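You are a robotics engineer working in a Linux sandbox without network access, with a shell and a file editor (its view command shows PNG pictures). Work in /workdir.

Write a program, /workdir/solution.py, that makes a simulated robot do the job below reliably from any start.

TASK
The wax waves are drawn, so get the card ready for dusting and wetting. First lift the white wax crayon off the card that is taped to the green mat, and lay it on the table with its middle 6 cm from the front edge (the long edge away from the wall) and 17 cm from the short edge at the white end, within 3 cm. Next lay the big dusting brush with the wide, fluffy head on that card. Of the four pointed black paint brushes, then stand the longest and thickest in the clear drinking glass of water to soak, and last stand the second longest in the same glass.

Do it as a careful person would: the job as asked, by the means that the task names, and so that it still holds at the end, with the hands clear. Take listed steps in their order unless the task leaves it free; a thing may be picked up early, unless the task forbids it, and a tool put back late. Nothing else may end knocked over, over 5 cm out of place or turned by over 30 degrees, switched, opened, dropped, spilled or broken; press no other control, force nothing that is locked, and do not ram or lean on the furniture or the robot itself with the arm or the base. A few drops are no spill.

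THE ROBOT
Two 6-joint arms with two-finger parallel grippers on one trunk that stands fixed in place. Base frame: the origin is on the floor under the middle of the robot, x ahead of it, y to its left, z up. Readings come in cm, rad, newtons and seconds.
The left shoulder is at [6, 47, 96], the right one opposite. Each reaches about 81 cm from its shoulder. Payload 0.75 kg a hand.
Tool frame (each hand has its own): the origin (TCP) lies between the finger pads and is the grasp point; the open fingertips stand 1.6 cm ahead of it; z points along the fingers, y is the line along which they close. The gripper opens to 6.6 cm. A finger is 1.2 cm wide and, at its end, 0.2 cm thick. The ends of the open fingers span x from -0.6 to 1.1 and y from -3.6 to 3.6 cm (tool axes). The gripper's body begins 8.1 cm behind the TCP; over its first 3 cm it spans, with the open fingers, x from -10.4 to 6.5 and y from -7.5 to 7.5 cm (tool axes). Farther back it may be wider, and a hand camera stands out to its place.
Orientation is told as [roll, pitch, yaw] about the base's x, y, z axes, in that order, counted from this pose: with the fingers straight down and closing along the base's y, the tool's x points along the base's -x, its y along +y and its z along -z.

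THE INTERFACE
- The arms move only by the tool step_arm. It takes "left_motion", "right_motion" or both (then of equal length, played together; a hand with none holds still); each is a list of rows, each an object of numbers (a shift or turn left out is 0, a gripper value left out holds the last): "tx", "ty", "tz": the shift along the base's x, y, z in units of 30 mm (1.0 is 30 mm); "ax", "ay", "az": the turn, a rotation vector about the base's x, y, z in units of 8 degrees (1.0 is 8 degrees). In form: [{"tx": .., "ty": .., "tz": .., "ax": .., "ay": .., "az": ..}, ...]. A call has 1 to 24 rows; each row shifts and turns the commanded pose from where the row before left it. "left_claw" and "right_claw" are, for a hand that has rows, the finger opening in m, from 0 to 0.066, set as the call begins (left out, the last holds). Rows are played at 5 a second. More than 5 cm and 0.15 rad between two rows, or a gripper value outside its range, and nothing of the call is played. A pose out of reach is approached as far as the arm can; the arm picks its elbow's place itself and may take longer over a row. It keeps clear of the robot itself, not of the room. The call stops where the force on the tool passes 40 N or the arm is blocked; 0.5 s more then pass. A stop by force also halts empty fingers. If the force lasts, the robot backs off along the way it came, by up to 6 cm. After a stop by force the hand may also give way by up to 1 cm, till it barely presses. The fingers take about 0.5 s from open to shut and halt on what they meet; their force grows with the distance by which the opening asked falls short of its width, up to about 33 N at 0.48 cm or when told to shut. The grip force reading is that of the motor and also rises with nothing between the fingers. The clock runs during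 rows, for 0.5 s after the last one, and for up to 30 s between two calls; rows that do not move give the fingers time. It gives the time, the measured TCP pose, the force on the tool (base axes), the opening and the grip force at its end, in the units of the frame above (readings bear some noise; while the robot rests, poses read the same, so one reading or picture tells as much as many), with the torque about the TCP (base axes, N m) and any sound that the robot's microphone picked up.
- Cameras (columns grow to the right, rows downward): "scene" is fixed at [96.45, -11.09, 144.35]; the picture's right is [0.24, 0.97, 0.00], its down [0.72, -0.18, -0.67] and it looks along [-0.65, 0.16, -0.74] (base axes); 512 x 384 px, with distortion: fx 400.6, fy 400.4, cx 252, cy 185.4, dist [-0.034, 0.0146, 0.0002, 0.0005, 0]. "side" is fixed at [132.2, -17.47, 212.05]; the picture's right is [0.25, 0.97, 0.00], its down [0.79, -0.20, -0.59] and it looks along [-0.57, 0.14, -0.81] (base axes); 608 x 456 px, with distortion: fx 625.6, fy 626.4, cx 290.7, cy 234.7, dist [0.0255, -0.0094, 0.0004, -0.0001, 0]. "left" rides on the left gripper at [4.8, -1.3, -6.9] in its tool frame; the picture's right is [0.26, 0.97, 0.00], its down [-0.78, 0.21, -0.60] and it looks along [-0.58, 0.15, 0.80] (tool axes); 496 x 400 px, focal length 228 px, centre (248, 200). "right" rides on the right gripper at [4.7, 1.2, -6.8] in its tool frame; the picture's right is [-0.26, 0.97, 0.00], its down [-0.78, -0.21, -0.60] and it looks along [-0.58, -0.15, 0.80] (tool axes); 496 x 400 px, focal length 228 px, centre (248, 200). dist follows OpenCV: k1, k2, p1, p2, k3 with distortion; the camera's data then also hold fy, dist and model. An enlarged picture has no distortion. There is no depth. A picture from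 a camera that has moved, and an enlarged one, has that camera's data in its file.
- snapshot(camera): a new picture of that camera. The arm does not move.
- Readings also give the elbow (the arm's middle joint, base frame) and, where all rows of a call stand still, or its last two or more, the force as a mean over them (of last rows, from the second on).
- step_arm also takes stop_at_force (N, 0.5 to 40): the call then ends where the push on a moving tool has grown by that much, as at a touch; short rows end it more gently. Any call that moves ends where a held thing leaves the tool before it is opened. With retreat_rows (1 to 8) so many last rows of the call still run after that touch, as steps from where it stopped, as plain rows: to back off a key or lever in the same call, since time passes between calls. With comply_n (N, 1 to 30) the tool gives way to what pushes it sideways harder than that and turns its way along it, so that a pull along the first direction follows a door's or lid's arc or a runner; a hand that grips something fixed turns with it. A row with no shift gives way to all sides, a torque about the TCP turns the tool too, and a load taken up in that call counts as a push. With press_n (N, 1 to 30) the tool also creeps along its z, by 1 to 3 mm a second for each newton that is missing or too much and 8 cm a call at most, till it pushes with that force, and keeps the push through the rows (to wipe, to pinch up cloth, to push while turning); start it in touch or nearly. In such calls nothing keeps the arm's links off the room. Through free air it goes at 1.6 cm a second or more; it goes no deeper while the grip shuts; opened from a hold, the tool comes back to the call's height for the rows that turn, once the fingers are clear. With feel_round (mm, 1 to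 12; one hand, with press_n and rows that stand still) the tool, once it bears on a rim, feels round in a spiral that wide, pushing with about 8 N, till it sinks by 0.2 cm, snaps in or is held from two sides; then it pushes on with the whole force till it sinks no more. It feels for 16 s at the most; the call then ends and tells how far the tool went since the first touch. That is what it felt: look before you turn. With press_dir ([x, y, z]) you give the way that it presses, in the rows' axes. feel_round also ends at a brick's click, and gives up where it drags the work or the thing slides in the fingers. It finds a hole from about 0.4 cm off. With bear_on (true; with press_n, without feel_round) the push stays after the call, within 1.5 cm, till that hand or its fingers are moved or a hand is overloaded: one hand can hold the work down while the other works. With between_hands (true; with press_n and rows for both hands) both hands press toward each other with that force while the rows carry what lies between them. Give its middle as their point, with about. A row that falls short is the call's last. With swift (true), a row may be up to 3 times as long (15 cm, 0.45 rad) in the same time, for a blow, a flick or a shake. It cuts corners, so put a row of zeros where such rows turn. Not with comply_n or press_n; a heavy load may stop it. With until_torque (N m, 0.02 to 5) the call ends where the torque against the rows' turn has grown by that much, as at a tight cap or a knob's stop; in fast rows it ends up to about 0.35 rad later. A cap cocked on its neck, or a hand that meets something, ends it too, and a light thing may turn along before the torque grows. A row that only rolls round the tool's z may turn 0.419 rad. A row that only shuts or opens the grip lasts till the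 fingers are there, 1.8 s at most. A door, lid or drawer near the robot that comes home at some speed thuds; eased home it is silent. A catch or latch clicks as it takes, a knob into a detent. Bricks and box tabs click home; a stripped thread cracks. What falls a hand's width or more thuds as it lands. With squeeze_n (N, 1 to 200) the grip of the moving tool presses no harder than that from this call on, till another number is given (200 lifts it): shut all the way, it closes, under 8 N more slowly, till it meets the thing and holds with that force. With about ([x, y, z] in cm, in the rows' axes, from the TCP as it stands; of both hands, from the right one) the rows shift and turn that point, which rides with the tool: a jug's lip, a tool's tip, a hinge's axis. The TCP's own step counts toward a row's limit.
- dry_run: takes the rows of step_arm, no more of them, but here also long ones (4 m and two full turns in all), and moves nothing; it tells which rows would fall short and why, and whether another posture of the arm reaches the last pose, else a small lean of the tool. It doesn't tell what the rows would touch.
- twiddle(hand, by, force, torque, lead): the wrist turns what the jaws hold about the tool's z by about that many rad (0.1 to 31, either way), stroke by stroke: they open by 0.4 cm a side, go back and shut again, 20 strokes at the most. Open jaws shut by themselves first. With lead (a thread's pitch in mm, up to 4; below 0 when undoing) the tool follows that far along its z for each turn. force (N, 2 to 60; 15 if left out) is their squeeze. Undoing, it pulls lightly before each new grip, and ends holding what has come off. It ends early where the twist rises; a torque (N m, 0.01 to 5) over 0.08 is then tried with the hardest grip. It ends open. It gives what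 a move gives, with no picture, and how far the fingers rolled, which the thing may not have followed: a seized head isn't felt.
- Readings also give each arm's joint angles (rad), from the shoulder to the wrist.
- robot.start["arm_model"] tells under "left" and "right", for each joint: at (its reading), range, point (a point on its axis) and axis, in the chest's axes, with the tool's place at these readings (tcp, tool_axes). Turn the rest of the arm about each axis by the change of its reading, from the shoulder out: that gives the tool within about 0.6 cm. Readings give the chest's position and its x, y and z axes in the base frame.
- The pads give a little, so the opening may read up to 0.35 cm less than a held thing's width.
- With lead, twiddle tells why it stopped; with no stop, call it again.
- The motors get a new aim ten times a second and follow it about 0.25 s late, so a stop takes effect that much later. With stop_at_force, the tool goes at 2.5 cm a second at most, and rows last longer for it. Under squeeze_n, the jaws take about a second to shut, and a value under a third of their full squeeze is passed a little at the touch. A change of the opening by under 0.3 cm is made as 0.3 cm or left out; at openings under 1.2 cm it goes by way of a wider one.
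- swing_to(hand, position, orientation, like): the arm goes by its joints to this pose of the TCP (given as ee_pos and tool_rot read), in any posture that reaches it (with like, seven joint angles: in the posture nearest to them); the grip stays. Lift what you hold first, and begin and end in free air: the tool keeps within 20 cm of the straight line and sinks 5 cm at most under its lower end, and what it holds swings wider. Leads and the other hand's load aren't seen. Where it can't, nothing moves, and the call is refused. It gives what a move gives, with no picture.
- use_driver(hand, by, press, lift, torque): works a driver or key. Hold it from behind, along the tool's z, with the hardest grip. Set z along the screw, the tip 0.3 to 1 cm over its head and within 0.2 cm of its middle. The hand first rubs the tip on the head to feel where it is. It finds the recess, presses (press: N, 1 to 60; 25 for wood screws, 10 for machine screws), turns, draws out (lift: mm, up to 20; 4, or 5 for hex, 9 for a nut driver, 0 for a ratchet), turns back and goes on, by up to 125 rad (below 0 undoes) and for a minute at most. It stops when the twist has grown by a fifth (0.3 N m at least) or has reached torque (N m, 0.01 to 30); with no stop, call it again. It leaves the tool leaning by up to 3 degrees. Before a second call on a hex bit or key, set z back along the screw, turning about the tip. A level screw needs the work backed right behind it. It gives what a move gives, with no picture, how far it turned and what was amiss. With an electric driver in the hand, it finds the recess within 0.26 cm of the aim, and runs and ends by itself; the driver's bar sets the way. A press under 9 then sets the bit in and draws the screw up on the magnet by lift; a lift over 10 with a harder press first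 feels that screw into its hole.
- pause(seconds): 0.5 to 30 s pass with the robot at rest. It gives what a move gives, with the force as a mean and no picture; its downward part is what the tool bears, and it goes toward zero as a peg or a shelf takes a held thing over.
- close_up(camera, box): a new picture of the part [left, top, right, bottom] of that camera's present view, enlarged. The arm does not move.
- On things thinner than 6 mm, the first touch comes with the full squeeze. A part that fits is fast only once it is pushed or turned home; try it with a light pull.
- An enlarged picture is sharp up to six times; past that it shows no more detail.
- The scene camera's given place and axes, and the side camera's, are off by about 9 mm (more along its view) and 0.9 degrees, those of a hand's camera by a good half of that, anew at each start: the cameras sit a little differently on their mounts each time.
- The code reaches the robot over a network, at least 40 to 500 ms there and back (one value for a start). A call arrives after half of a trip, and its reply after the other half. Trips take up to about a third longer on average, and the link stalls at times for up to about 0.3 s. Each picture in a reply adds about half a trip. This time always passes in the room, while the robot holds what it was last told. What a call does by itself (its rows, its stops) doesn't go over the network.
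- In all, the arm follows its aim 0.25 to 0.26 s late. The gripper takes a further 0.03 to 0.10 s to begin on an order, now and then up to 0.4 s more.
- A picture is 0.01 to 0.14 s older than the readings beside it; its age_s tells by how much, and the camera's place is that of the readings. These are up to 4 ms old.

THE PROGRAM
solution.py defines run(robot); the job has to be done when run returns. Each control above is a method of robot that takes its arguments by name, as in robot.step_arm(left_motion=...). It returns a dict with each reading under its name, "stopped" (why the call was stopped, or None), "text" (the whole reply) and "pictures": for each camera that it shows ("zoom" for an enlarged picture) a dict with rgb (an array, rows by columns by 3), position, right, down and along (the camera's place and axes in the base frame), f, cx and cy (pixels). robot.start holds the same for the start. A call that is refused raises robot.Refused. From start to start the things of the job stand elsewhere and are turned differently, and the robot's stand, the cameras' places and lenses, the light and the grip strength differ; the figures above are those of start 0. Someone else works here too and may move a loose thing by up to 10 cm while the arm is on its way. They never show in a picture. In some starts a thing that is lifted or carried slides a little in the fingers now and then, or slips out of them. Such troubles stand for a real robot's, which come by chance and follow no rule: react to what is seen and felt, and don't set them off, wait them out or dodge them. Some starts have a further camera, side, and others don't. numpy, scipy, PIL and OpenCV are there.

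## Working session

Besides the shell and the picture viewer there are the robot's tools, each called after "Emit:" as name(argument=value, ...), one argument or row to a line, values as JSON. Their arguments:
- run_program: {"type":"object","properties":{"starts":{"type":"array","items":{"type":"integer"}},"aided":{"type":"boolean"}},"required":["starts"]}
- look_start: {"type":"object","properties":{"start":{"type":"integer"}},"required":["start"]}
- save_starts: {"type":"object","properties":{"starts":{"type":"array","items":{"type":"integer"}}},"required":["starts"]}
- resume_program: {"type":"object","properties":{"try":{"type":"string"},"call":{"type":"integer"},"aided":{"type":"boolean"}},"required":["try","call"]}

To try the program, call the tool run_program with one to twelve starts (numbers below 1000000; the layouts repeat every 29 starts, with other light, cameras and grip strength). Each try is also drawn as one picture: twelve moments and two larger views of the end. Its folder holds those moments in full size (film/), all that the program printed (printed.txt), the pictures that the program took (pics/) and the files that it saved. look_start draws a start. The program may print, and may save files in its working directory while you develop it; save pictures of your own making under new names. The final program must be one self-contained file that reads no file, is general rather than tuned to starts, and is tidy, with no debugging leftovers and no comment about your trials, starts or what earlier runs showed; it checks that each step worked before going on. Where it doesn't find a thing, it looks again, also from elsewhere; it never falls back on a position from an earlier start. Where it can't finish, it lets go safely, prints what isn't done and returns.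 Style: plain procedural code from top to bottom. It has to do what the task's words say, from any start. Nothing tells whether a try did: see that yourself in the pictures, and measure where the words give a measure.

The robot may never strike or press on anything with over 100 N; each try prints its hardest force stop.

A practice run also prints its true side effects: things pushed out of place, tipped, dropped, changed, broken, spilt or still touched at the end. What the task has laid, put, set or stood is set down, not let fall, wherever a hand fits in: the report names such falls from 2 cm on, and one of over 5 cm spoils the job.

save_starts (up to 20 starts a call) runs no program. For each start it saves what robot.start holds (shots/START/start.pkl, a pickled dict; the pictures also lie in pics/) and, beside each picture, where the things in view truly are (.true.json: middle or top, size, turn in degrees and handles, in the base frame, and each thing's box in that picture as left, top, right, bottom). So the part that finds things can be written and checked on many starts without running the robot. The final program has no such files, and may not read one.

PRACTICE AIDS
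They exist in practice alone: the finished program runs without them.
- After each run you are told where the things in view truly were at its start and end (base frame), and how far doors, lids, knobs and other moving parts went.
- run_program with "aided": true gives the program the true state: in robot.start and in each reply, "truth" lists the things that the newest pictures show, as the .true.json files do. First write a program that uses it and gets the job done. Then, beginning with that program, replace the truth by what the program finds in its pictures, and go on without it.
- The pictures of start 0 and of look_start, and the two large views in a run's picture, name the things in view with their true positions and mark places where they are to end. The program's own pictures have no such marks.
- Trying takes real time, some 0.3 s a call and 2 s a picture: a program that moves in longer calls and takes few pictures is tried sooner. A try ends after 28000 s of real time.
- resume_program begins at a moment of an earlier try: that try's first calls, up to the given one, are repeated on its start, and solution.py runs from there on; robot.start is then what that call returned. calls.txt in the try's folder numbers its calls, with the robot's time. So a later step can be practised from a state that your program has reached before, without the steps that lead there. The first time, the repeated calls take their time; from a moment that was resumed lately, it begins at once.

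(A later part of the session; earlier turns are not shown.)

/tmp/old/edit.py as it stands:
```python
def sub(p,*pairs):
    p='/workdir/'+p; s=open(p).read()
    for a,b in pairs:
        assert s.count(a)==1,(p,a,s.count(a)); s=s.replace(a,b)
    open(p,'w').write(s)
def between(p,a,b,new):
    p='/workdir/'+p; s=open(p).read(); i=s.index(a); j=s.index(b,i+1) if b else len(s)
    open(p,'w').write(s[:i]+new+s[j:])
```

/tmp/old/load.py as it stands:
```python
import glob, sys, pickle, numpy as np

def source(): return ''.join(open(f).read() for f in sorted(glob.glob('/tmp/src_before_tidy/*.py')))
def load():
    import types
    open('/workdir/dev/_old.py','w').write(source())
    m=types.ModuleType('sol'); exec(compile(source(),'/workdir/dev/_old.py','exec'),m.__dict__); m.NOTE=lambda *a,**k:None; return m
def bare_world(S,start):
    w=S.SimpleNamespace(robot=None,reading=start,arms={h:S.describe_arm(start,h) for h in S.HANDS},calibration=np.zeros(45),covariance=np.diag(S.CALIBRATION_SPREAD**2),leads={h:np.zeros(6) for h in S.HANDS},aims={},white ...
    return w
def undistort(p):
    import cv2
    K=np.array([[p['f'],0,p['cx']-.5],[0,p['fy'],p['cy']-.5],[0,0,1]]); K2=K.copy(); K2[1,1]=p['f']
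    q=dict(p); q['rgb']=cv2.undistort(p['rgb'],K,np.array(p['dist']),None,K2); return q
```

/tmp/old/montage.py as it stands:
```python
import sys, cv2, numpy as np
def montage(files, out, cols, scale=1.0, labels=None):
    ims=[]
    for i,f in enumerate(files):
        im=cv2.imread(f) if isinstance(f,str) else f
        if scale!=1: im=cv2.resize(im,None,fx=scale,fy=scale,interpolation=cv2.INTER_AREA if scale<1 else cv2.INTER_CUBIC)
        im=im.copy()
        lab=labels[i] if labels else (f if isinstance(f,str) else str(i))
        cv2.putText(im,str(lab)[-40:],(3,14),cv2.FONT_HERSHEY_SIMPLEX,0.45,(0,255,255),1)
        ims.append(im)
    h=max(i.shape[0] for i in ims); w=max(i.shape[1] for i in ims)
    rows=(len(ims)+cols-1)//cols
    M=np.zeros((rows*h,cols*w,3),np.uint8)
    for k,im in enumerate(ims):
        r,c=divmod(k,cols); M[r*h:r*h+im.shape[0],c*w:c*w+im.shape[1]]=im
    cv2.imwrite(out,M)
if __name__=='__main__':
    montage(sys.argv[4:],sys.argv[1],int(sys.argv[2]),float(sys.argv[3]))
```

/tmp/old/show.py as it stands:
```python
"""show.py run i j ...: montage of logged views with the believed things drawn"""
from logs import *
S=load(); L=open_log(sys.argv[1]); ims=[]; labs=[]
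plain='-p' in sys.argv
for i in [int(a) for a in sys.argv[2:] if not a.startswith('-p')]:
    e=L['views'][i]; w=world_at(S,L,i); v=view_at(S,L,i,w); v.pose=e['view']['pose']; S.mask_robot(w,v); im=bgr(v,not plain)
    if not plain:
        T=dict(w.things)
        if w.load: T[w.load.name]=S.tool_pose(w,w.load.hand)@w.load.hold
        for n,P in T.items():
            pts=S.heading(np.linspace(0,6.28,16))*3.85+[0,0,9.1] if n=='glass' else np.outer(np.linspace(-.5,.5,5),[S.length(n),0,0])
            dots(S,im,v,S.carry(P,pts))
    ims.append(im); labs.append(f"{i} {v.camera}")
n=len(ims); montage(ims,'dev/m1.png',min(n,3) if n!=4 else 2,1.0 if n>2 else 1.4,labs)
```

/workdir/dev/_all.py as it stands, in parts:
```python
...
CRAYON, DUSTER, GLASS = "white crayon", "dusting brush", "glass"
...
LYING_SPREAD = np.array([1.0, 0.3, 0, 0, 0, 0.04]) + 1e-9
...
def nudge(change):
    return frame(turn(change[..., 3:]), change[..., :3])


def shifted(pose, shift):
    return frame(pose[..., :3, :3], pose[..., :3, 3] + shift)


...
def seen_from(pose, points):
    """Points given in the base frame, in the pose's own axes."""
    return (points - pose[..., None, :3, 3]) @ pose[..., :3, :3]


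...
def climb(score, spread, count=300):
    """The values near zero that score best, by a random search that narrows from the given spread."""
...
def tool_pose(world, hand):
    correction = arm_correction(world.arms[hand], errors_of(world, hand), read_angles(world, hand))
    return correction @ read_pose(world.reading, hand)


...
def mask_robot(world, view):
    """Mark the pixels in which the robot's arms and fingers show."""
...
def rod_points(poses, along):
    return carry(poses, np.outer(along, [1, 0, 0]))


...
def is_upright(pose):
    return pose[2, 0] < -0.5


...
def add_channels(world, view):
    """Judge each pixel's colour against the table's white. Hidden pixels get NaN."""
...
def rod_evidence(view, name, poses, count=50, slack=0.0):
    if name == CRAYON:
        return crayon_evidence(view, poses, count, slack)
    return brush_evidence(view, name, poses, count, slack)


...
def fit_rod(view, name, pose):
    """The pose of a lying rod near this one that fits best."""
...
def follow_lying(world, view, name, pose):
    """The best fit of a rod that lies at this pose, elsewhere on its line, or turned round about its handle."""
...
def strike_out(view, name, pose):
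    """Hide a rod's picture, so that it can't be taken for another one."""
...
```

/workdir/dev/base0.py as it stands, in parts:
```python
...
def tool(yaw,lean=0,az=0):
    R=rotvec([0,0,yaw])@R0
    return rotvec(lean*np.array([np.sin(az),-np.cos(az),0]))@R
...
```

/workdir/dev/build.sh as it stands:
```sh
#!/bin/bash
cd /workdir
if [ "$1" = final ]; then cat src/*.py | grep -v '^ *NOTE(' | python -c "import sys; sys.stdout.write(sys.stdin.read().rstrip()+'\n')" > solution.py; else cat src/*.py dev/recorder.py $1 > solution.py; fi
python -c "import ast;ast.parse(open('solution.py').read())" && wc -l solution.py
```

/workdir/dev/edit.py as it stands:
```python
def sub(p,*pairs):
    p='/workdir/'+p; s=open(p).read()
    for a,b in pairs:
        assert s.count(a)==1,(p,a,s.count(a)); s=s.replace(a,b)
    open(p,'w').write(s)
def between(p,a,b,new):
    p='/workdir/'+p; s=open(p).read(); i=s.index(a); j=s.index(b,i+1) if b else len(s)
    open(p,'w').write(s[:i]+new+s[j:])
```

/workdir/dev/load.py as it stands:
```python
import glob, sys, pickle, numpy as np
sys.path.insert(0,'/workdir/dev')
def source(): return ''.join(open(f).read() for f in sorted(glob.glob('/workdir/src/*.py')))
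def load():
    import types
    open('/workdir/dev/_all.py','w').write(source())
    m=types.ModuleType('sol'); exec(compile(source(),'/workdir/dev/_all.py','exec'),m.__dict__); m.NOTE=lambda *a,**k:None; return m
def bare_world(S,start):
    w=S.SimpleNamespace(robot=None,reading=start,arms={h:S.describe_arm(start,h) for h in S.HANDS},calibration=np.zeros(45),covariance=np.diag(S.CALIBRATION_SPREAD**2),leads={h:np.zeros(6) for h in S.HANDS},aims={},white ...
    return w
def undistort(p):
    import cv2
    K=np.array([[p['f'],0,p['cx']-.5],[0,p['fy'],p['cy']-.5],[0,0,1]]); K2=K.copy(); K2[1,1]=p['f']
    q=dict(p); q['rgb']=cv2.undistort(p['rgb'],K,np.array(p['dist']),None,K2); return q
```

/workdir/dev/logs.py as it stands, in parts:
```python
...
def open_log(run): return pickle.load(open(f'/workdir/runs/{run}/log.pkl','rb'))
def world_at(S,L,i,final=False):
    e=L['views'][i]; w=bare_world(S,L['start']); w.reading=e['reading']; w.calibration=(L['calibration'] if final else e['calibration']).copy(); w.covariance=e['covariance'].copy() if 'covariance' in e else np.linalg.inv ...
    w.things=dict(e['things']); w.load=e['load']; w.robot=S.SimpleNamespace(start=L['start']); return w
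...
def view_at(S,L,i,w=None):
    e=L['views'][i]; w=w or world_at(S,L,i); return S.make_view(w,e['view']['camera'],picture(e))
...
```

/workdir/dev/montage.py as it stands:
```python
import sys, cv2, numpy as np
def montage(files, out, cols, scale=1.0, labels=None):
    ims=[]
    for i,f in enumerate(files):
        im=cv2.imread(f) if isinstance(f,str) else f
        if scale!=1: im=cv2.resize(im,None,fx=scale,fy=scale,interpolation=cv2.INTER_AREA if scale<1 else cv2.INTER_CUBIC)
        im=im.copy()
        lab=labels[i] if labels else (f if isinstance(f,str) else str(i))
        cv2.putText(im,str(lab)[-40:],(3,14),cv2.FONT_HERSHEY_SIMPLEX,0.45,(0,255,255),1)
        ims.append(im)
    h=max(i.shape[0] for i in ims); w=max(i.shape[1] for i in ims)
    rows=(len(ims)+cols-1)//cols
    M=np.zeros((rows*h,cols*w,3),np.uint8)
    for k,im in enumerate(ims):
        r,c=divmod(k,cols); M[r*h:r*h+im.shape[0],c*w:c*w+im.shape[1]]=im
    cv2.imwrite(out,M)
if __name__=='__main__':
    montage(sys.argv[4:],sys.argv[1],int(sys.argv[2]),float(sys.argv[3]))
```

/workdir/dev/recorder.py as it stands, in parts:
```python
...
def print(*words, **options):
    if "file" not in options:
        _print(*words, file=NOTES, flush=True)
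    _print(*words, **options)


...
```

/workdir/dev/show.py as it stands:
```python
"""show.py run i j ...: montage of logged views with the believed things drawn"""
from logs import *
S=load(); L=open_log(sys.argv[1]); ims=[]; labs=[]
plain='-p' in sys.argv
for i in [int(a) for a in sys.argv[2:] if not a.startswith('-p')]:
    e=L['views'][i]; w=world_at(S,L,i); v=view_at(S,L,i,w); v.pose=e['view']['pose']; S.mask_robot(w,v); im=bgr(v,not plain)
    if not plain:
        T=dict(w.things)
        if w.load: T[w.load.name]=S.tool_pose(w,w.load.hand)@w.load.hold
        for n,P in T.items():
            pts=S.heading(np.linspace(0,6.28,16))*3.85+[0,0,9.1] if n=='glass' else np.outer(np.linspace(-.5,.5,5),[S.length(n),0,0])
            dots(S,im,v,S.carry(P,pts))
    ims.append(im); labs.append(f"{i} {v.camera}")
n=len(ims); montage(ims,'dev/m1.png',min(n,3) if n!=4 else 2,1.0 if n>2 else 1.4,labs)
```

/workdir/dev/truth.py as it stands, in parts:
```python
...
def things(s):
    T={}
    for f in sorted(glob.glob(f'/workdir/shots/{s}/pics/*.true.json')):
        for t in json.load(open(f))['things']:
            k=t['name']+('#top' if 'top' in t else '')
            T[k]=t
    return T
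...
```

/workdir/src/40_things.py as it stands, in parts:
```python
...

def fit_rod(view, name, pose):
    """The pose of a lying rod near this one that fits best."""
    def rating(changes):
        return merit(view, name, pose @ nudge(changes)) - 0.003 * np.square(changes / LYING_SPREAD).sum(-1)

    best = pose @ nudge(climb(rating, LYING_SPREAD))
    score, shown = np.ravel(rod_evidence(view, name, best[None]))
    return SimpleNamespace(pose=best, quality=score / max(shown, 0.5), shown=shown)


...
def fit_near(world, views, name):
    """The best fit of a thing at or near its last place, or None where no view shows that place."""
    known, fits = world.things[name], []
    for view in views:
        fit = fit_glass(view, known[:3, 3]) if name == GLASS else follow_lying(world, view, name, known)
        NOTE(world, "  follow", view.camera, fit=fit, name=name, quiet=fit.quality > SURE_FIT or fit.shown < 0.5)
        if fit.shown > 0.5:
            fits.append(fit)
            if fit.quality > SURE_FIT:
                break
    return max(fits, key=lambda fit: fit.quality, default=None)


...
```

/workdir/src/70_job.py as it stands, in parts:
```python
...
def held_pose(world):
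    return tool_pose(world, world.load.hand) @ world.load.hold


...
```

```bash
cd /workdir && export OPENBLAS_NUM_THREADS=1; python dev/show.py 033_start127 38 39 40 41; head -8 runs/033_start127/notes.txt
```

```text
[29 v12 78s]   search scene glass q 0.95 shown 1.00 at [41.16 15.65 75.76] way [1. 0. 0.]
[30 v13 78s]   search scene dusting brush q 0.84 shown 1.00 at [30.88 -5.56 76.76] way [ 0.99 -0.09  0.05]
[31 v14 78s]   search scene longest paint  q 0.75 shown 1.00 at [48.71  6.03 76.31] way [-0.02  1.    0.  ]
[32 v15 78s]   search scene second longest q 0.98 shown 1.00 at [34.79  2.63 76.18] way [ 0.99 -0.11  0.01]
[33 v16 78s]   search scene white crayon q 1.00 shown 1.00 at [ 37.76 -18.2   76.38] way [ 0.17  0.98 -0.  ]
[33 v16 78s] round set()
       glass at [41.16 15.65 75.76] way [1. 0. 0.]
       dusting brush at [30.88 -5.56 76.76] way [ 0.99 -0.09  0.05]
```

View /workdir/dev/m1.png

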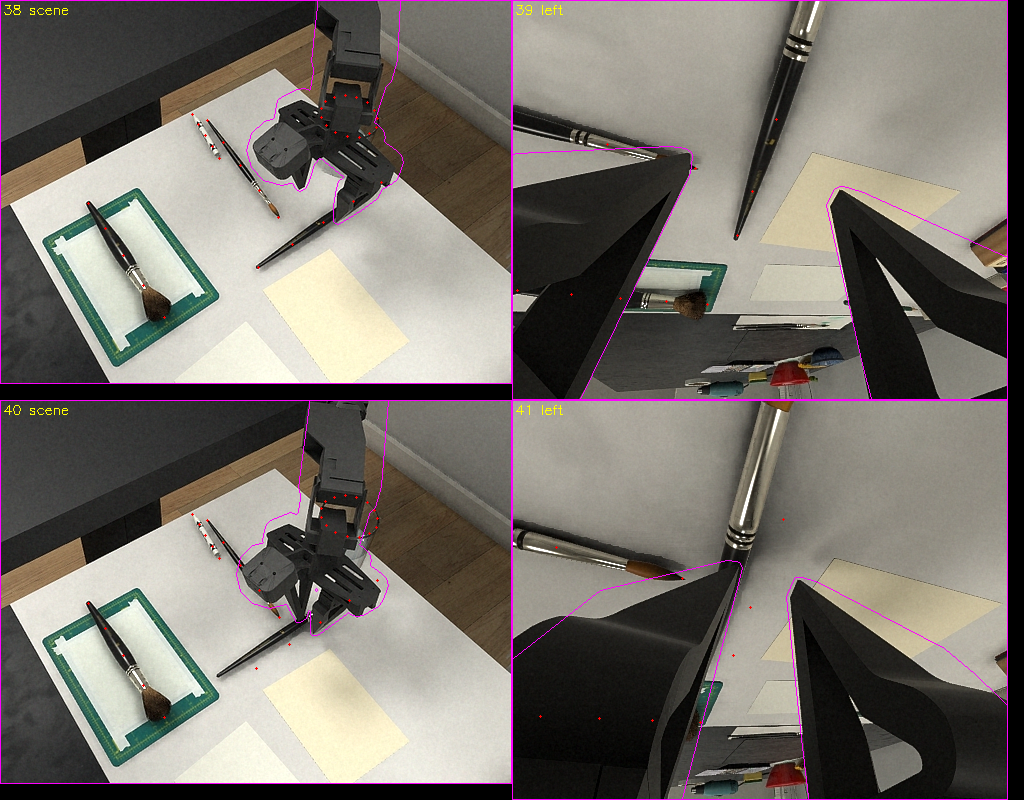

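```bash
cd /workdir && export OPENBLAS_NUM_THREADS=1; cat > dev/t52.py <<'E'
"""the low look before each grasp: evidence at the expected pose, and at shifted ones"""
from logs import *
import glob,re
S=load()
runs=sorted(sum([glob.glob('runs/%s_start*'%p) for p in sys.argv[1:]],[]))
for run in runs:
    try: L=open_log(run[5:])
    except Exception: continue
    notes=open(run+'/notes.txt').read().split('\n'); name=None
    for line in notes:
        m=re.match(r'\[\d+ v(\d+) \d+s\] (plan|shut) (.*)',line)
        if not m: continue
        if m[2]=='plan': name=[n for n in S.STEPS if m[3].startswith(n)][0]; continue
        hand=m[3].split()[0]; i=int(m[1])-1
        while not (L['views'][i]['view']['camera']==hand and abs(L['views'][i]['view']['focal']-228)<30): i-=1
        w=world_at(S,L,i); v=view_at(S,L,i,w); S.add_channels(w,v); P=w.things[name]
        ev=lambda Q,sl=0.0:np.ravel(S.rod_evidence(v,name,Q[None],slack=sl))
        sc,sh=ev(P); f=S.fit_rod(v,name,P); tool=S.tool_pose(w,hand)
        al=S.seen_from(P,tool[None,:3,3])[0,0]
        lat=S.seen_from(P,S.rod_points(f.pose,[S.seen_from(f.pose,tool[None,:3,3])[0,0]]))[0,1]
        offs=np.array([ev(S.shifted(P,d*P[:3,1])) for d in (-.6,-.3,0,.3,.6)])
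        print(run[5:],i,name[:8],'direct %.2f/%.2f'%(sc/max(sh,.01),sh),'fit q %.2f sh %.2f lat %.2f'%(f.quality,f.shown,lat),'best3 %.2f'%(offs[1:4,0].max()),offs[:,0],m[3].split(']')[-1],flush=True)
E
python dev/t52.py 027 028 029 030 031 032 033 > /tmp/t52.txt; sort -k3,3 -k5,5n /tmp/t52.txt | cut -c1-150
```

```text
029_start110 30 dusting  direct -0.49/0.84 fit q 0.18 sh 0.13 lat -0.46 best3 -0.41 [-0.33 -0.46 -0.41 -0.41 -0.64]  1.8 1.76 19.1
027_start102 30 dusting  direct 0.18/0.97 fit q 0.75 sh 0.39 lat 0.37 best3 0.25 [-0.81 -0.71  0.17  0.25 -0.39]  1.6 1.68 18.9
028_start106 32 dusting  direct 0.26/0.92 fit q 0.38 sh 1.00 lat -0.15 best3 0.24 [-0.63  0.16  0.24 -0.39 -0.54]  1.67 1.68 19.4
028_start105 31 dusting  direct 0.29/0.79 fit q 0.52 sh 0.29 lat 0.19 best3 0.23 [-0.6  -0.28  0.23 -0.03 -0.38]  1.73 1.84 21.1
027_start103 31 dusting  direct 0.31/0.92 fit q 0.53 sh 1.00 lat -0.20 best3 0.28 [-0.58  0.25  0.28 -0.44 -0.57]  1.67 1.68 19.0
031_start119 30 dusting  direct 0.41/0.89 fit q 0.61 sh 0.37 lat 0.01 best3 0.36 [-0.68  0.23  0.36 -0.39 -0.47]  1.66 1.68 19.7
029_start108 30 dusting  direct 0.46/0.79 fit q 0.65 sh 0.92 lat 0.02 best3 0.36 [-0.57 -0.04  0.36 -0.09 -0.46]  1.71 1.84 21.1
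029_start111 33 dusting  direct 0.50/0.68 fit q 0.85 sh 0.79 lat -0.05 best3 0.34 [-0.48  0.06  0.34 -0.22 -0.38]  1.76 1.9 19.1
031_start118 30 dusting  direct 0.57/0.68 fit q 0.83 sh 0.76 lat 0.03 best3 0.39 [-0.49  0.15  0.39 -0.24 -0.39]  1.77 1.9 19.1
029_start109 30 dusting  direct 0.58/0.76 fit q 0.83 sh 0.84 lat 0.00 best3 0.44 [-0.53 -0.04  0.44  0.06 -0.32]  1.76 1.9 18.9
031_start116 30 dusting  direct 0.58/0.63 fit q 0.89 sh 0.45 lat 0.16 best3 0.36 [-0.76 -0.52  0.36  0.36 -0.29]  1.65 1.68 21.6
028_start107 30 dusting  direct 0.59/0.68 fit q 0.85 sh 0.74 lat 0.15 best3 0.40 [-0.51 -0.35  0.4   0.18 -0.24]  1.77 1.9 22.5
031_start117 30 dusting  direct 0.59/0.89 fit q 0.68 sh 1.00 lat -0.08 best3 0.52 [-0.64  0.28  0.52 -0.31 -0.5 ]  1.65 1.68 19.2
033_start126 31 dusting  direct 0.62/0.95 fit q 0.69 sh 1.00 lat -0.03 best3 0.59 [-0.63  0.25  0.59 -0.33 -0.44]  1.66 1.68 24.2
030_start114 30 dusting  direct 0.66/0.76 fit q 0.79 sh 0.76 lat -0.01 best3 0.51 [-0.27  0.12  0.51 -0.2  -0.28]  1.76 1.9 19.7
027_start101 31 dusting  direct 0.67/0.74 fit q 0.91 sh 0.79 lat -0.07 best3 0.49 [-0.49  0.32  0.49 -0.39 -0.41]  1.78 1.9 19.2
028_start104 30 dusting  direct 0.67/0.76 fit q 0.78 sh 0.76 lat -0.05 best3 0.51 [-0.54  0.06  0.51 -0.22 -0.6 ]  1.76 1.9 22.0
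030_start115 30 dusting  direct 0.82/0.79 fit q 0.94 sh 0.79 lat 0.13 best3 0.65 [-0.55 -0.44  0.65  0.36 -0.49]  1.82 1.76 19.9
030_start113 30 dusting  direct 0.86/0.76 fit q 0.91 sh 0.76 lat -0.03 best3 0.66 [-0.43  0.57  0.66 -0.54 -0.63]  1.78 1.9 19.0
033_start127 30 dusting  direct 0.88/0.76 fit q 1.00 sh 0.76 lat 0.04 best3 0.67 [-0.46  0.04  0.67  0.25 -0.44]  1.77 1.9 19.6
032_start120 31 dusting  direct 0.94/0.76 fit q 1.00 sh 0.76 lat 0.02 best3 0.72 [-0.52  0.08  0.72  0.07 -0.53]  1.78 1.9 20.9
027_start100 31 dusting  direct 0.96/0.76 fit q 1.00 sh 0.76 lat 0.01 best3 0.73 [-0.5  -0.16  0.73  0.26 -0.49]  1.79 1.9 18.7
030_start112 30 dusting  direct 0.97/0.76 fit q 1.00 sh 0.76 lat -0.01 best3 0.74 [-0.48  0.58  0.74 -0.54 -0.63]  1.75 1.9 24.6
032_start123 31 dusting  direct 0.97/0.76 fit q 1.00 sh 0.76 lat -0.02 best3 0.74 [-0.5   0.5   0.74 -0.49 -0.57]  1.8 1.9 18.8
033_start125 30 dusting  direct 0.97/0.76 fit q 1.00 sh 0.76 lat 0.01 best3 0.74 [-0.5   0.36  0.74 -0.45 -0.55]  1.77 1.9 23.6
033_start124 34 dusting  direct 0.99/0.76 fit q 1.00 sh 0.76 lat 0.00 best3 0.76 [-0.53  0.4   0.76 -0.18 -0.55]  1.78 1.9 18.9
032_start121 30 dusting  direct 1.00/0.76 fit q 1.00 sh 0.76 lat 0.00 best3 0.76 [-0.44  0.24  0.76 -0.13 -0.55]  1.78 1.9 19.8
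032_start122 30 dusting  direct 1.00/0.76 fit q 1.00 sh 0.76 lat -0.05 best3 0.76 [-0.45  0.48  0.76 -0.51 -0.56]  1.78 1.9 19.4
033_start127 41 longest  direct -1.00/0.86 fit q 0.06 sh 0.17 lat 0.91 best3 -0.62 [-0.86 -0.86 -0.86 -0.62 -0.25]  0.0 1.04 23.3
030_start112 41 longest  direct 0.39/0.86 fit q 0.65 sh 0.86 lat -0.26 best3 0.48 [-0.48  0.48  0.33 -0.42 -0.38]  0.98 1.04 24.2
033_start124 45 longest  direct 0.43/0.69 fit q 0.78 sh 0.77 lat -0.03 best3 0.30 [-0.36  0.16  0.3  -0.37 -0.59]  1.02 1.13 18.8
031_start119 41 longest  direct 0.55/0.77 fit q 0.83 sh 0.80 lat -0.02 best3 0.42 [-0.44  0.26  0.42 -0.47 -0.72]  0.98 1.04 19.9
029_start111 44 longest  direct 0.57/0.86 fit q 0.64 sh 0.86 lat -0.05 best3 0.49 [-0.54  0.14  0.49 -0.33 -0.37]  0.97 1.04 19.8
030_start115 41 longest  direct 0.58/0.77 fit q 0.81 sh 0.80 lat -0.02 best3 0.45 [-0.33  0.06  0.45 -0.41 -0.7 ]  0.99 1.04 18.2
027_start103 44 longest  direct 0.60/0.77 fit q 0.79 sh 0.83 lat -0.00 best3 0.47 [-0.42  0.32  0.47 -0.45 -0.69]  0.99 1.04 20.5
029_start108 41 longest  direct 0.60/0.80 fit q 0.80 sh 0.83 lat -0.02 best3 0.48 [-0.44  0.32  0.48 -0.5  -0.73]  0.99 1.04 19.8
033_start125 47 longest  direct 0.60/0.77 fit q 0.66 sh 0.34 lat 0.30 best3 0.46 [-0.53  0.09  0.46 -0.35 -0.23]  0.9 0.96 23.6
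032_start123 42 longest  direct 0.63/0.69 fit q 0.87 sh 0.74 lat -0.09 best3 0.43 [-0.31  0.25  0.43 -0.36 -0.59]  1.02 1.13 20.1
031_start117 41 longest  direct 0.66/0.86 fit q 0.89 sh 0.86 lat -0.06 best3 0.57 [-0.77 -0.46  0.57  0.02 -0.56]  1.01 1.13 20.0
033_start126 42 longest  direct 0.66/0.77 fit q 0.82 sh 0.80 lat 0.01 best3 0.51 [-0.33  0.24  0.51 -0.44 -0.72]  0.96 1.04 23.8
029_start109 41 longest  direct 0.68/0.77 fit q 0.80 sh 0.77 lat -0.01 best3 0.52 [-0.68  0.18  0.52 -0.21 -0.32]  0.9 0.96 21.2
032_start123 50 longest  direct 0.69/0.80 fit q 0.89 sh 0.86 lat 0.02 best3 0.55 [-0.69 -0.36  0.55  0.16 -0.38]  1.05 1.04 18.7
027_start102 41 longest  direct 0.71/0.77 fit q 0.82 sh 0.80 lat -0.04 best3 0.55 [-0.49  0.39  0.55 -0.46 -0.7 ]  0.98 1.04 19.5
028_start106 43 longest  direct 0.72/0.66 fit q 0.86 sh 0.69 lat 0.01 best3 0.47 [-0.23  0.07  0.47 -0.27 -0.55]  1.05 1.13 18.4
032_start120 42 longest  direct 0.72/0.83 fit q 0.87 sh 0.83 lat -0.06 best3 0.59 [-0.66  0.33  0.59 -0.43 -0.49]  0.95 1.04 20.4
031_start116 41 longest  direct 0.73/0.54 fit q 0.84 sh 0.71 lat 0.00 best3 0.40 [-0.25  0.12  0.4  -0.56 -0.79]  0.99 1.04 21.0
033_start127 49 longest  direct 0.74/0.71 fit q 0.94 sh 0.71 lat -0.10 best3 0.53 [-0.34 -0.18  0.53  0.1  -0.62]  0.82 0.88 21.7
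030_start113 41 longest  direct 0.75/0.80 fit q 0.86 sh 0.80 lat -0.05 best3 0.60 [-0.57  0.33  0.6  -0.43 -0.64]  0.92 0.96 19.7
028_start107 41 longest  direct 0.76/0.80 fit q 0.87 sh 0.83 lat -0.01 best3 0.61 [-0.65  0.27  0.61 -0.37 -0.53]  0.97 1.04 22.0
030_start114 47 longest  direct 0.77/0.80 fit q 0.92 sh 0.86 lat -0.10 best3 0.61 [-0.36 -0.35  0.61 -0.07 -0.71]  0.97 1.04 20.6
032_start121 47 longest  direct 0.78/0.83 fit q 0.85 sh 0.83 lat 0.04 best3 0.64 [-0.67  0.07  0.64 -0.34 -0.64]  0.89 0.96 19.0
027_start101 42 longest  direct 0.80/0.86 fit q 0.90 sh 0.86 lat 0.00 best3 0.69 [-0.79 -0.64  0.69  0.3  -0.48]  1.01 1.13 19.6
032_start122 41 longest  direct 0.80/0.71 fit q 0.93 sh 0.74 lat -0.04 best3 0.57 [-0.27 -0.1   0.57  0.17 -0.59]  1.06 1.13 18.5
028_start104 41 longest  direct 0.87/0.69 fit q 0.93 sh 0.71 lat 0.05 best3 0.60 [-0.33 -0.29  0.6   0.37 -0.6 ]  1.04 1.13 19.4
032_start123 58 longest  direct 0.87/0.63 fit q 0.98 sh 0.77 lat -0.14 best3 0.54 [-0.79 -0.06  0.54 -0.17 -0.2 ]  1.02 1.04 20.4
029_start110 42 longest  direct 0.88/0.83 fit q 0.98 sh 0.86 lat -0.00 best3 0.73 [-0.68  0.44  0.73 -0.58 -0.58]  0.98 1.04 19.6
027_start100 42 longest  direct 0.89/0.80 fit q 0.97 sh 0.83 lat 0.00 best3 0.71 [-0.57 -0.24  0.71  0.08 -0.6 ]  0.99 1.04 20.2
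028_start105 42 longest  direct 0.93/0.80 fit q 0.99 sh 0.83 lat -0.02 best3 0.74 [-0.67  0.19  0.74 -0.2  -0.3 ]  0.96 1.04 21.3
031_start118 48 longest  direct 0.96/0.49 fit q 0.94 sh 0.91 lat 0.08 best3 0.47 [-0.4   0.05  0.47 -0.52 -0.87]  0.99 1.04 20.0
027_start100 71 second l direct 0.93/0.88 fit q 0.99 sh 0.88 lat -0.01 best3 0.82 [-0.79 -0.64  0.82 -0.67 -0.65]  0.72 0.77 27.4
027_start101 66 second l direct 0.76/0.88 fit q 0.96 sh 0.88 lat 0.04 best3 0.67 [-0.59 -0.72  0.67  0.26 -0.69]  0.73 0.77 25.3
027_start102 60 second l direct 0.61/0.82 fit q 0.84 sh 0.88 lat -0.17 best3 0.51 [-0.45  0.13  0.51 -0.7  -0.71]  0.72 0.77 23.0
027_start103 63 second l direct 0.81/0.88 fit q 0.95 sh 0.91 lat -0.02 best3 0.72 [-0.85 -0.73  0.72  0.06 -0.32]  0.68 0.68 22.7
028_start104 60 second l direct 0.85/0.82 fit q 0.94 sh 0.85 lat 0.00 best3 0.70 [-0.47 -0.54  0.7   0.34 -0.81]  0.7 0.77 23.4
028_start105 61 second l direct 0.62/0.82 fit q 0.87 sh 0.97 lat 0.00 best3 0.51 [-0.91 -0.7   0.51  0.18 -0.29]  0.67 0.68 21.4
028_start106 62 second l direct 0.71/0.91 fit q 0.92 sh 0.97 lat -0.04 best3 0.65 [-0.94  0.06  0.65 -0.57 -0.47]  0.71 0.68 24.5
028_start107 60 second l direct 0.70/0.85 fit q 0.94 sh 0.91 lat 0.04 best3 0.60 [-0.38 -0.42  0.6  -0.13 -0.88]  0.64 0.68 21.4
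029_start108 60 second l direct 0.69/0.85 fit q 0.91 sh 0.91 lat -0.01 best3 0.59 [-0.63  0.12  0.59 -0.61 -0.75]  0.72 0.77 22.6
029_start109 60 second l direct 0.78/0.71 fit q 0.85 sh 0.76 lat -0.01 best3 0.55 [-0.35 -0.02  0.55 -0.44 -0.75]  0.73 0.77 21.8
029_start110 61 second l direct 0.95/0.85 fit q 0.99 sh 0.88 lat 0.02 best3 0.81 [-0.6  -0.68  0.81  0.3  -0.7 ]  0.62 0.68 24.8
029_start111 63 second l direct 0.71/0.74 fit q 1.00 sh 0.56 lat -0.01 best3 0.52 [-0.54  0.27  0.52 -0.33 -0.38]  0.54 0.6 20.5
030_start112 60 second l direct 0.81/0.88 fit q 0.99 sh 0.82 lat 0.01 best3 0.72 [-0.64  0.2   0.72 -0.3  -0.35]  0.73 0.77 23.4
030_start113 60 second l direct 0.85/0.82 fit q 0.91 sh 0.82 lat -0.02 best3 0.70 [-0.74 -0.64  0.7  -0.46 -0.59]  0.65 0.68 24.5
030_start114 66 second l direct 0.62/0.85 fit q 0.90 sh 0.94 lat 0.01 best3 0.53 [-0.88 -0.35  0.53 -0.54 -0.5 ]  0.72 0.77 25.4
030_start115 60 second l direct 0.91/0.79 fit q 0.93 sh 0.85 lat 0.01 best3 0.72 [-0.88 -0.56  0.72 -0.31 -0.41]  0.65 0.68 26.6
030_start115 88 second l direct 0.94/0.24 fit q 0.65 sh 0.35 lat -0.09 best3 0.22 [-1.    0.08  0.22 -0.2  -0.21]  0.34 0.51 28.9
031_start116 63 second l direct 0.81/0.32 fit q 0.57 sh 0.32 lat 0.01 best3 0.26 [-0.5  -0.24  0.26 -0.22 -0.3 ]  0.55 0.6 23.7
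031_start117 65 second l direct 0.87/0.91 fit q 0.94 sh 0.94 lat 0.00 best3 0.80 [-0.91 -0.73  0.8   0.03 -0.32]  0.66 0.68 26.3
031_start118 67 second l direct 0.96/0.47 fit q 1.00 sh 0.53 lat 0.03 best3 0.45 [-0.44  0.06  0.45 -0.82 -1.  ]  0.62 0.68 25.2
031_start119 60 second l direct 0.74/0.79 fit q 0.99 sh 0.85 lat 0.01 best3 0.59 [-0.51  0.08  0.59 -0.65 -0.79]  0.72 0.77 26.2
032_start120 61 second l direct 0.66/0.79 fit q 0.89 sh 0.85 lat -0.03 best3 0.53 [-0.41 -0.06  0.53 -0.74 -0.79]  0.73 0.77 22.4
032_start121 66 second l direct 0.82/0.65 fit q 0.91 sh 0.88 lat 0.03 best3 0.53 [-0.35 -0.2   0.53  0.22 -0.79]  0.72 0.77 22.5
032_start122 60 second l direct 0.80/0.88 fit q 0.89 sh 0.88 lat -0.00 best3 0.71 [-0.88 -0.72  0.71 -0.08 -0.35]  0.73 0.77 27.5
032_start123 77 second l direct 0.39/0.79 fit q 0.78 sh 0.65 lat -0.23 best3 0.31 [-0.27  0.16  0.31 -0.7  -0.77]  0.72 0.77 27.4
033_start124 64 second l direct 0.70/0.82 fit q 0.93 sh 0.85 lat 0.00 best3 0.58 [-0.42 -0.33  0.58  0.02 -0.77]  0.73 0.77 26.2
033_start125 66 second l direct 0.80/0.88 fit q 0.94 sh 0.88 lat -0.01 best3 0.70 [-0.85 -0.76  0.7  -0.22 -0.32]  0.74 0.77 24.2
033_start126 61 second l direct 0.80/0.82 fit q 0.94 sh 0.85 lat 0.05 best3 0.66 [-0.47  0.16  0.66 -0.51 -0.74]  0.74 0.77 23.8
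033_start127 68 second l direct 0.85/0.88 fit q 0.94 sh 0.88 lat 0.01 best3 0.75 [-0.78  0.    0.75 -0.51 -0.26]  0.75 0.85 23.7
027_start100 20 white cr direct -0.69/1.00 fit q 0.74 sh 1.00 lat 0.31 best3 -0.50 [-0.84 -0.98 -0.69 -0.5  -0.65]  0.74 0.8 25.1
027_start100 91 white cr direct 0.53/1.00 fit q 0.80 sh 1.00 lat 0.40 best3 0.53 [-1.   -0.27  0.53  0.41 -0.3 ]  0.74 0.8 22.8
027_start101 20 white cr direct 0.31/1.00 fit q 0.74 sh 1.00 lat 0.01 best3 0.61 [-0.65 -0.3   0.31  0.61 -0.  ]  0.74 0.8 24.9
027_start102 19 white cr direct -0.17/1.00 fit q 0.78 sh 1.00 lat -0.06 best3 -0.17 [-1.25 -0.74 -0.17 -0.61 -1.01]  0.76 0.8 22.2
027_start103 20 white cr direct 0.32/1.00 fit q 0.68 sh 1.00 lat -0.00 best3 0.32 [-1.06 -0.48  0.32 -0.46 -1.13]  0.74 0.8 20.8
028_start104 19 white cr direct -0.68/1.00 fit q 0.79 sh 1.00 lat -0.05 best3 -0.68 [-0.97 -0.72 -0.68 -0.74 -0.74]  0.76 0.8 21.9
028_start105 20 white cr direct -0.22/1.00 fit q 0.76 sh 1.00 lat 0.01 best3 -0.22 [-0.99 -0.37 -0.22 -0.82 -1.18]  0.72 0.8 20.6
028_start106 19 white cr direct -1.73/1.00 fit q 0.45 sh 1.00 lat -0.16 best3 -1.58 [-1.55 -1.58 -1.73 -1.88 -1.25]  0.75 0.8 26.8
028_start107 19 white cr direct -1.14/1.00 fit q 0.69 sh 1.00 lat -0.01 best3 -0.69 [-0.   -0.69 -1.14 -1.12 -1.16]  0.75 0.8 21.6
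029_start108 19 white cr direct -1.52/1.00 fit q 0.70 sh 1.00 lat 0.04 best3 -1.52 [-1.31 -1.78 -1.52 -1.76 -0.98]  0.72 0.8 23.5
029_start109 19 white cr direct 0.17/1.00 fit q 0.66 sh 1.00 lat 0.04 best3 0.21 [-0.17  0.21  0.17 -0.43 -0.63]  0.76 0.8 23.4
029_start110 19 white cr direct 0.55/1.00 fit q 0.81 sh 1.00 lat 0.08 best3 0.55 [-0.57 -0.41  0.55  0.4  -0.55]  0.74 0.8 20.9
029_start111 20 white cr direct -0.71/1.00 fit q 0.62 sh 1.00 lat -0.30 best3 -0.24 [-0.   -0.24 -0.71 -0.72 -0.84]  0.76 0.8 23.2
030_start112 19 white cr direct -2.06/1.00 fit q 0.70 sh 1.00 lat -0.01 best3 -1.29 [-1.23 -1.29 -2.06 -1.66 -1.01]  0.73 0.8 23.8
030_start113 19 white cr direct -1.36/1.00 fit q 0.68 sh 1.00 lat 0.04 best3 -1.04 [-0.57 -1.04 -1.36 -1.07 -1.08]  0.73 0.8 26.9
030_start114 19 white cr direct -1.82/1.00 fit q 0.57 sh 1.00 lat -0.05 best3 -1.11 [-0.85 -1.11 -1.82 -1.14 -1.05]  0.75 0.8 26.2
030_start115 19 white cr direct -0.38/1.00 fit q 0.75 sh 1.00 lat 0.31 best3 -0.38 [-0.18 -0.62 -0.38 -0.75 -1.29]  0.76 0.8 21.1
031_start116 19 white cr direct 0.00/0.00 fit q 0.45 sh 1.00 lat -0.04 best3 -0.00 [-1.11 -0.28  0.   -0.   -0.  ]  0.75 0.8 20.9
031_start117 19 white cr direct 0.24/1.00 fit q 0.59 sh 1.00 lat -0.06 best3 0.24 [-1.12 -0.27  0.24 -0.52 -1.47]  0.73 0.8 24.5
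031_start118 19 white cr direct 0.64/1.00 fit q 0.76 sh 1.00 lat 0.03 best3 0.64 [-0.48  0.03  0.64  0.61 -0.1 ]  0.73 0.8 26.9
031_start119 19 white cr direct 0.39/1.00 fit q 0.70 sh 1.00 lat -0.03 best3 0.39 [-1.01 -0.06  0.39 -0.43 -1.32]  0.72 0.8 24.3
032_start120 20 white cr direct 0.73/1.00 fit q 0.76 sh 1.00 lat 0.00 best3 0.73 [-0.2   0.62  0.73 -0.15 -0.6 ]  0.76 0.8 20.7
032_start121 19 white cr direct 0.58/1.00 fit q 0.71 sh 1.00 lat -0.01 best3 0.58 [-0.73 -0.23  0.58  0.   -0.  ]  0.74 0.8 21.4
032_start122 19 white cr direct 0.61/1.00 fit q 0.82 sh 1.00 lat -0.30 best3 0.71 [-0.18  0.71  0.61 -0.15 -0.68]  0.76 0.8 21.7
032_start123 19 white cr direct 0.56/1.00 fit q 0.67 sh 1.00 lat 0.30 best3 0.56 [-0.47 -0.04  0.56  0.52 -0.25]  0.75 0.8 26.0
033_start124 22 white cr direct 0.49/1.00 fit q 0.58 sh 1.00 lat -0.24 best3 0.49 [-0.37  0.49  0.49 -0.12 -0.51]  0.73 0.8 21.8
033_start125 19 white cr direct 0.61/1.00 fit q 0.83 sh 1.00 lat -0.03 best3 0.65 [-0.    0.65  0.61  0.09 -0.69]  0.74 0.8 23.5
033_start126 19 white cr direct 0.27/1.00 fit q 0.66 sh 1.00 lat 0.04 best3 0.27 [-0.77 -0.41  0.27 -0.35 -0.73]  0.74 0.8 24.0
033_start127 19 white cr direct 0.04/1.00 fit q 0.73 sh 1.00 lat -0.11 best3 0.04 [-0.69 -0.24  0.04 -0.14 -0.62]  0.75 0.8 20.4
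```

```bash
cd /workdir && export OPENBLAS_NUM_THREADS=1; python dev/show.py 029_start110 27 28 29 30; grep -A8 "plan dusting" runs/029_start110/notes.txt | cut -c1-170
```

```text
[65 v27 143s] plan dusting brush right 0.8 [-36.   0. 180.] 3.78
[68 v29 151s] own dusting brush q 0.26 shown 0.76 at [46.96 -3.64 77.  ] way [-0.65 -0.76  0.05]
[78 v31 167s] shut right off [0.27 0.2  0.26] 1.8 1.76 19.1
[87 v35 182s] release dusting brush q 0.00 shown 0.00 at [63.   -6.7  77.36] way [-0.71 -0.7   0.04]
[95 v38 193s] mat 0.58 1.0
[96 v39 193s] mat search [-0.  -1.2 -0. ] 1.0 1.0
[96 v39 193s] round set()
       glass at [34.76 13.06 75.75] way [1. 0. 0.]
       longest paint  at [49.   26.45 76.39] way [-0.32 -0.95 -0.  ]
```

View /workdir/dev/m1.png

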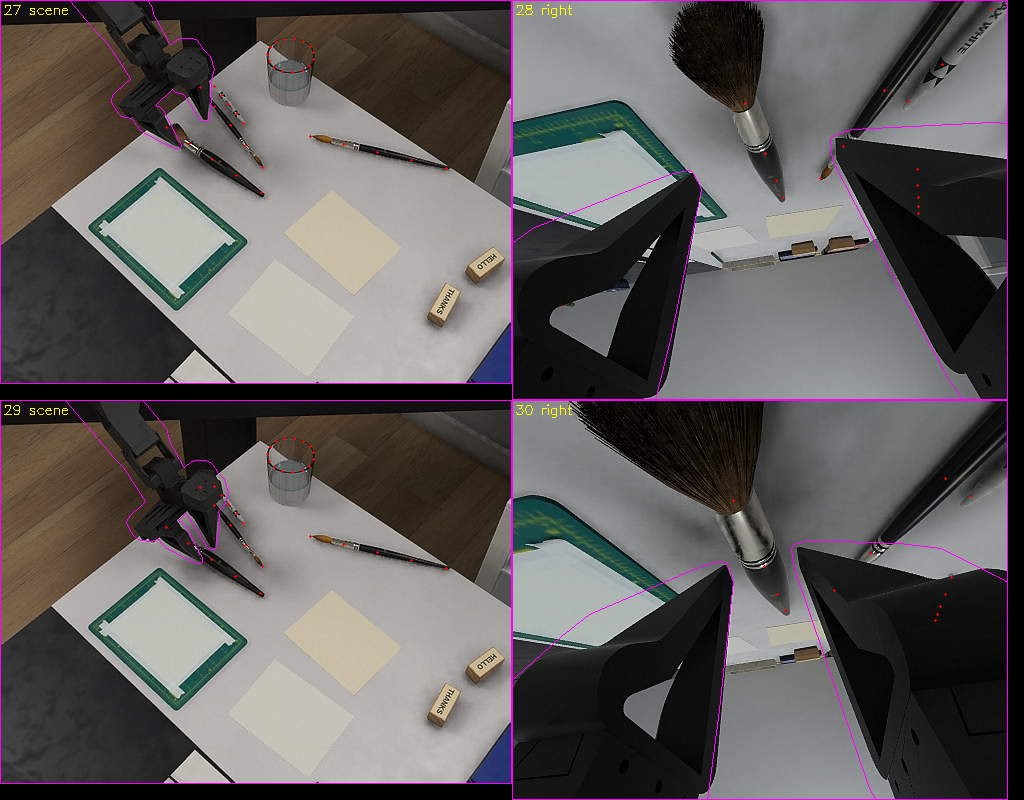

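```bash
cd /workdir && export OPENBLAS_NUM_THREADS=1; cat > dev/t53.py <<'E'
"""views in which a brush's known place shows empty, while the fit slips into hiding"""
from logs import *
import glob,re
S=load()
runs=sorted(sum([glob.glob('runs/%s_start*'%p) for p in sys.argv[1:]],[]))
for run in runs:
    try: L=open_log(run[5:])
    except Exception: continue
    for i,e in enumerate(L['views']):
        if not e['things']: continue
        if e['view']['camera']!='scene' and abs(e['view']['focal']-228)>120: continue
        w=world_at(S,L,i); v=view_at(S,L,i,w); v.pose=e['view']['pose']; S.mask_robot(w,v); S.add_channels(w,v)
        if w.load: S.strike_out(v,w.load.name,S.held_pose(w))
        for name,P in w.things.items():
            if name in (S.GLASS,S.CRAYON) or S.is_upright(P): continue
            sc,sh=np.ravel(S.rod_evidence(v,name,P[None]))
            if sh>0.5 and sc/sh<-0.5:
                f=S.follow_lying(w,v,name,P)
                if f.shown<=0.5: print(run[5:],i,v.camera,name[:8],'direct %.2f/%.2f'%(sc/sh,sh),'fit %.2f/%.2f'%(f.quality,f.shown),'load',w.load and w.load.name[:8],flush=True)
E
(timeout 560 python dev/t53.py 027 028 029 > /tmp/a.txt &  timeout 560 python dev/t53.py 030 031 032 033 > /tmp/b.txt; wait); cat /tmp/a.txt /tmp/b.txt
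```

```text
030_start114 39 right longest  direct -1.00/0.71 fit -0.86/0.43 load None
033_start125 38 scene longest  direct -1.00/0.71 fit -0.57/0.29 load None
033_start127 40 scene longest  direct -1.00/0.54 fit 0.06/0.34 load None
033_start127 41 left longest  direct -1.00/0.86 fit 0.02/0.20 load None
```

```bash
cd /workdir && python - <<'E'
import sys; sys.path.insert(0,'dev')
from edit import *
sub('src/40_things.py',("""def fit_rod(view, name, pose):""","""def rated(view, name, pose):
    \"\"\"A fit: a pose, how well the part of the thing that shows bears it out, and how much shows.\"\"\"
    score, shown = np.ravel(rod_evidence(view, name, pose[None]))
    return SimpleNamespace(pose=pose, quality=score / max(shown, 0.5), shown=shown)


def fit_rod(view, name, pose):"""),
("""    best = pose @ nudge(climb(rating, LYING_SPREAD))
    score, shown = np.ravel(rod_evidence(view, name, best[None]))
    return SimpleNamespace(pose=best, quality=score / max(shown, 0.5), shown=shown)
""","""    return rated(view, name, pose @ nudge(climb(rating, LYING_SPREAD)))
"""),
("""else follow_lying(world, view, name, known)
""","""else follow_lying(world, view, name, known)
        if fit.shown <= 0.5 and name != GLASS:  # where a rod is gone, its fit tends to slip behind the robot
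            fit = rated(view, name, known)
"""))
E
dev/build.sh
```

```text
1814 solution.py
```

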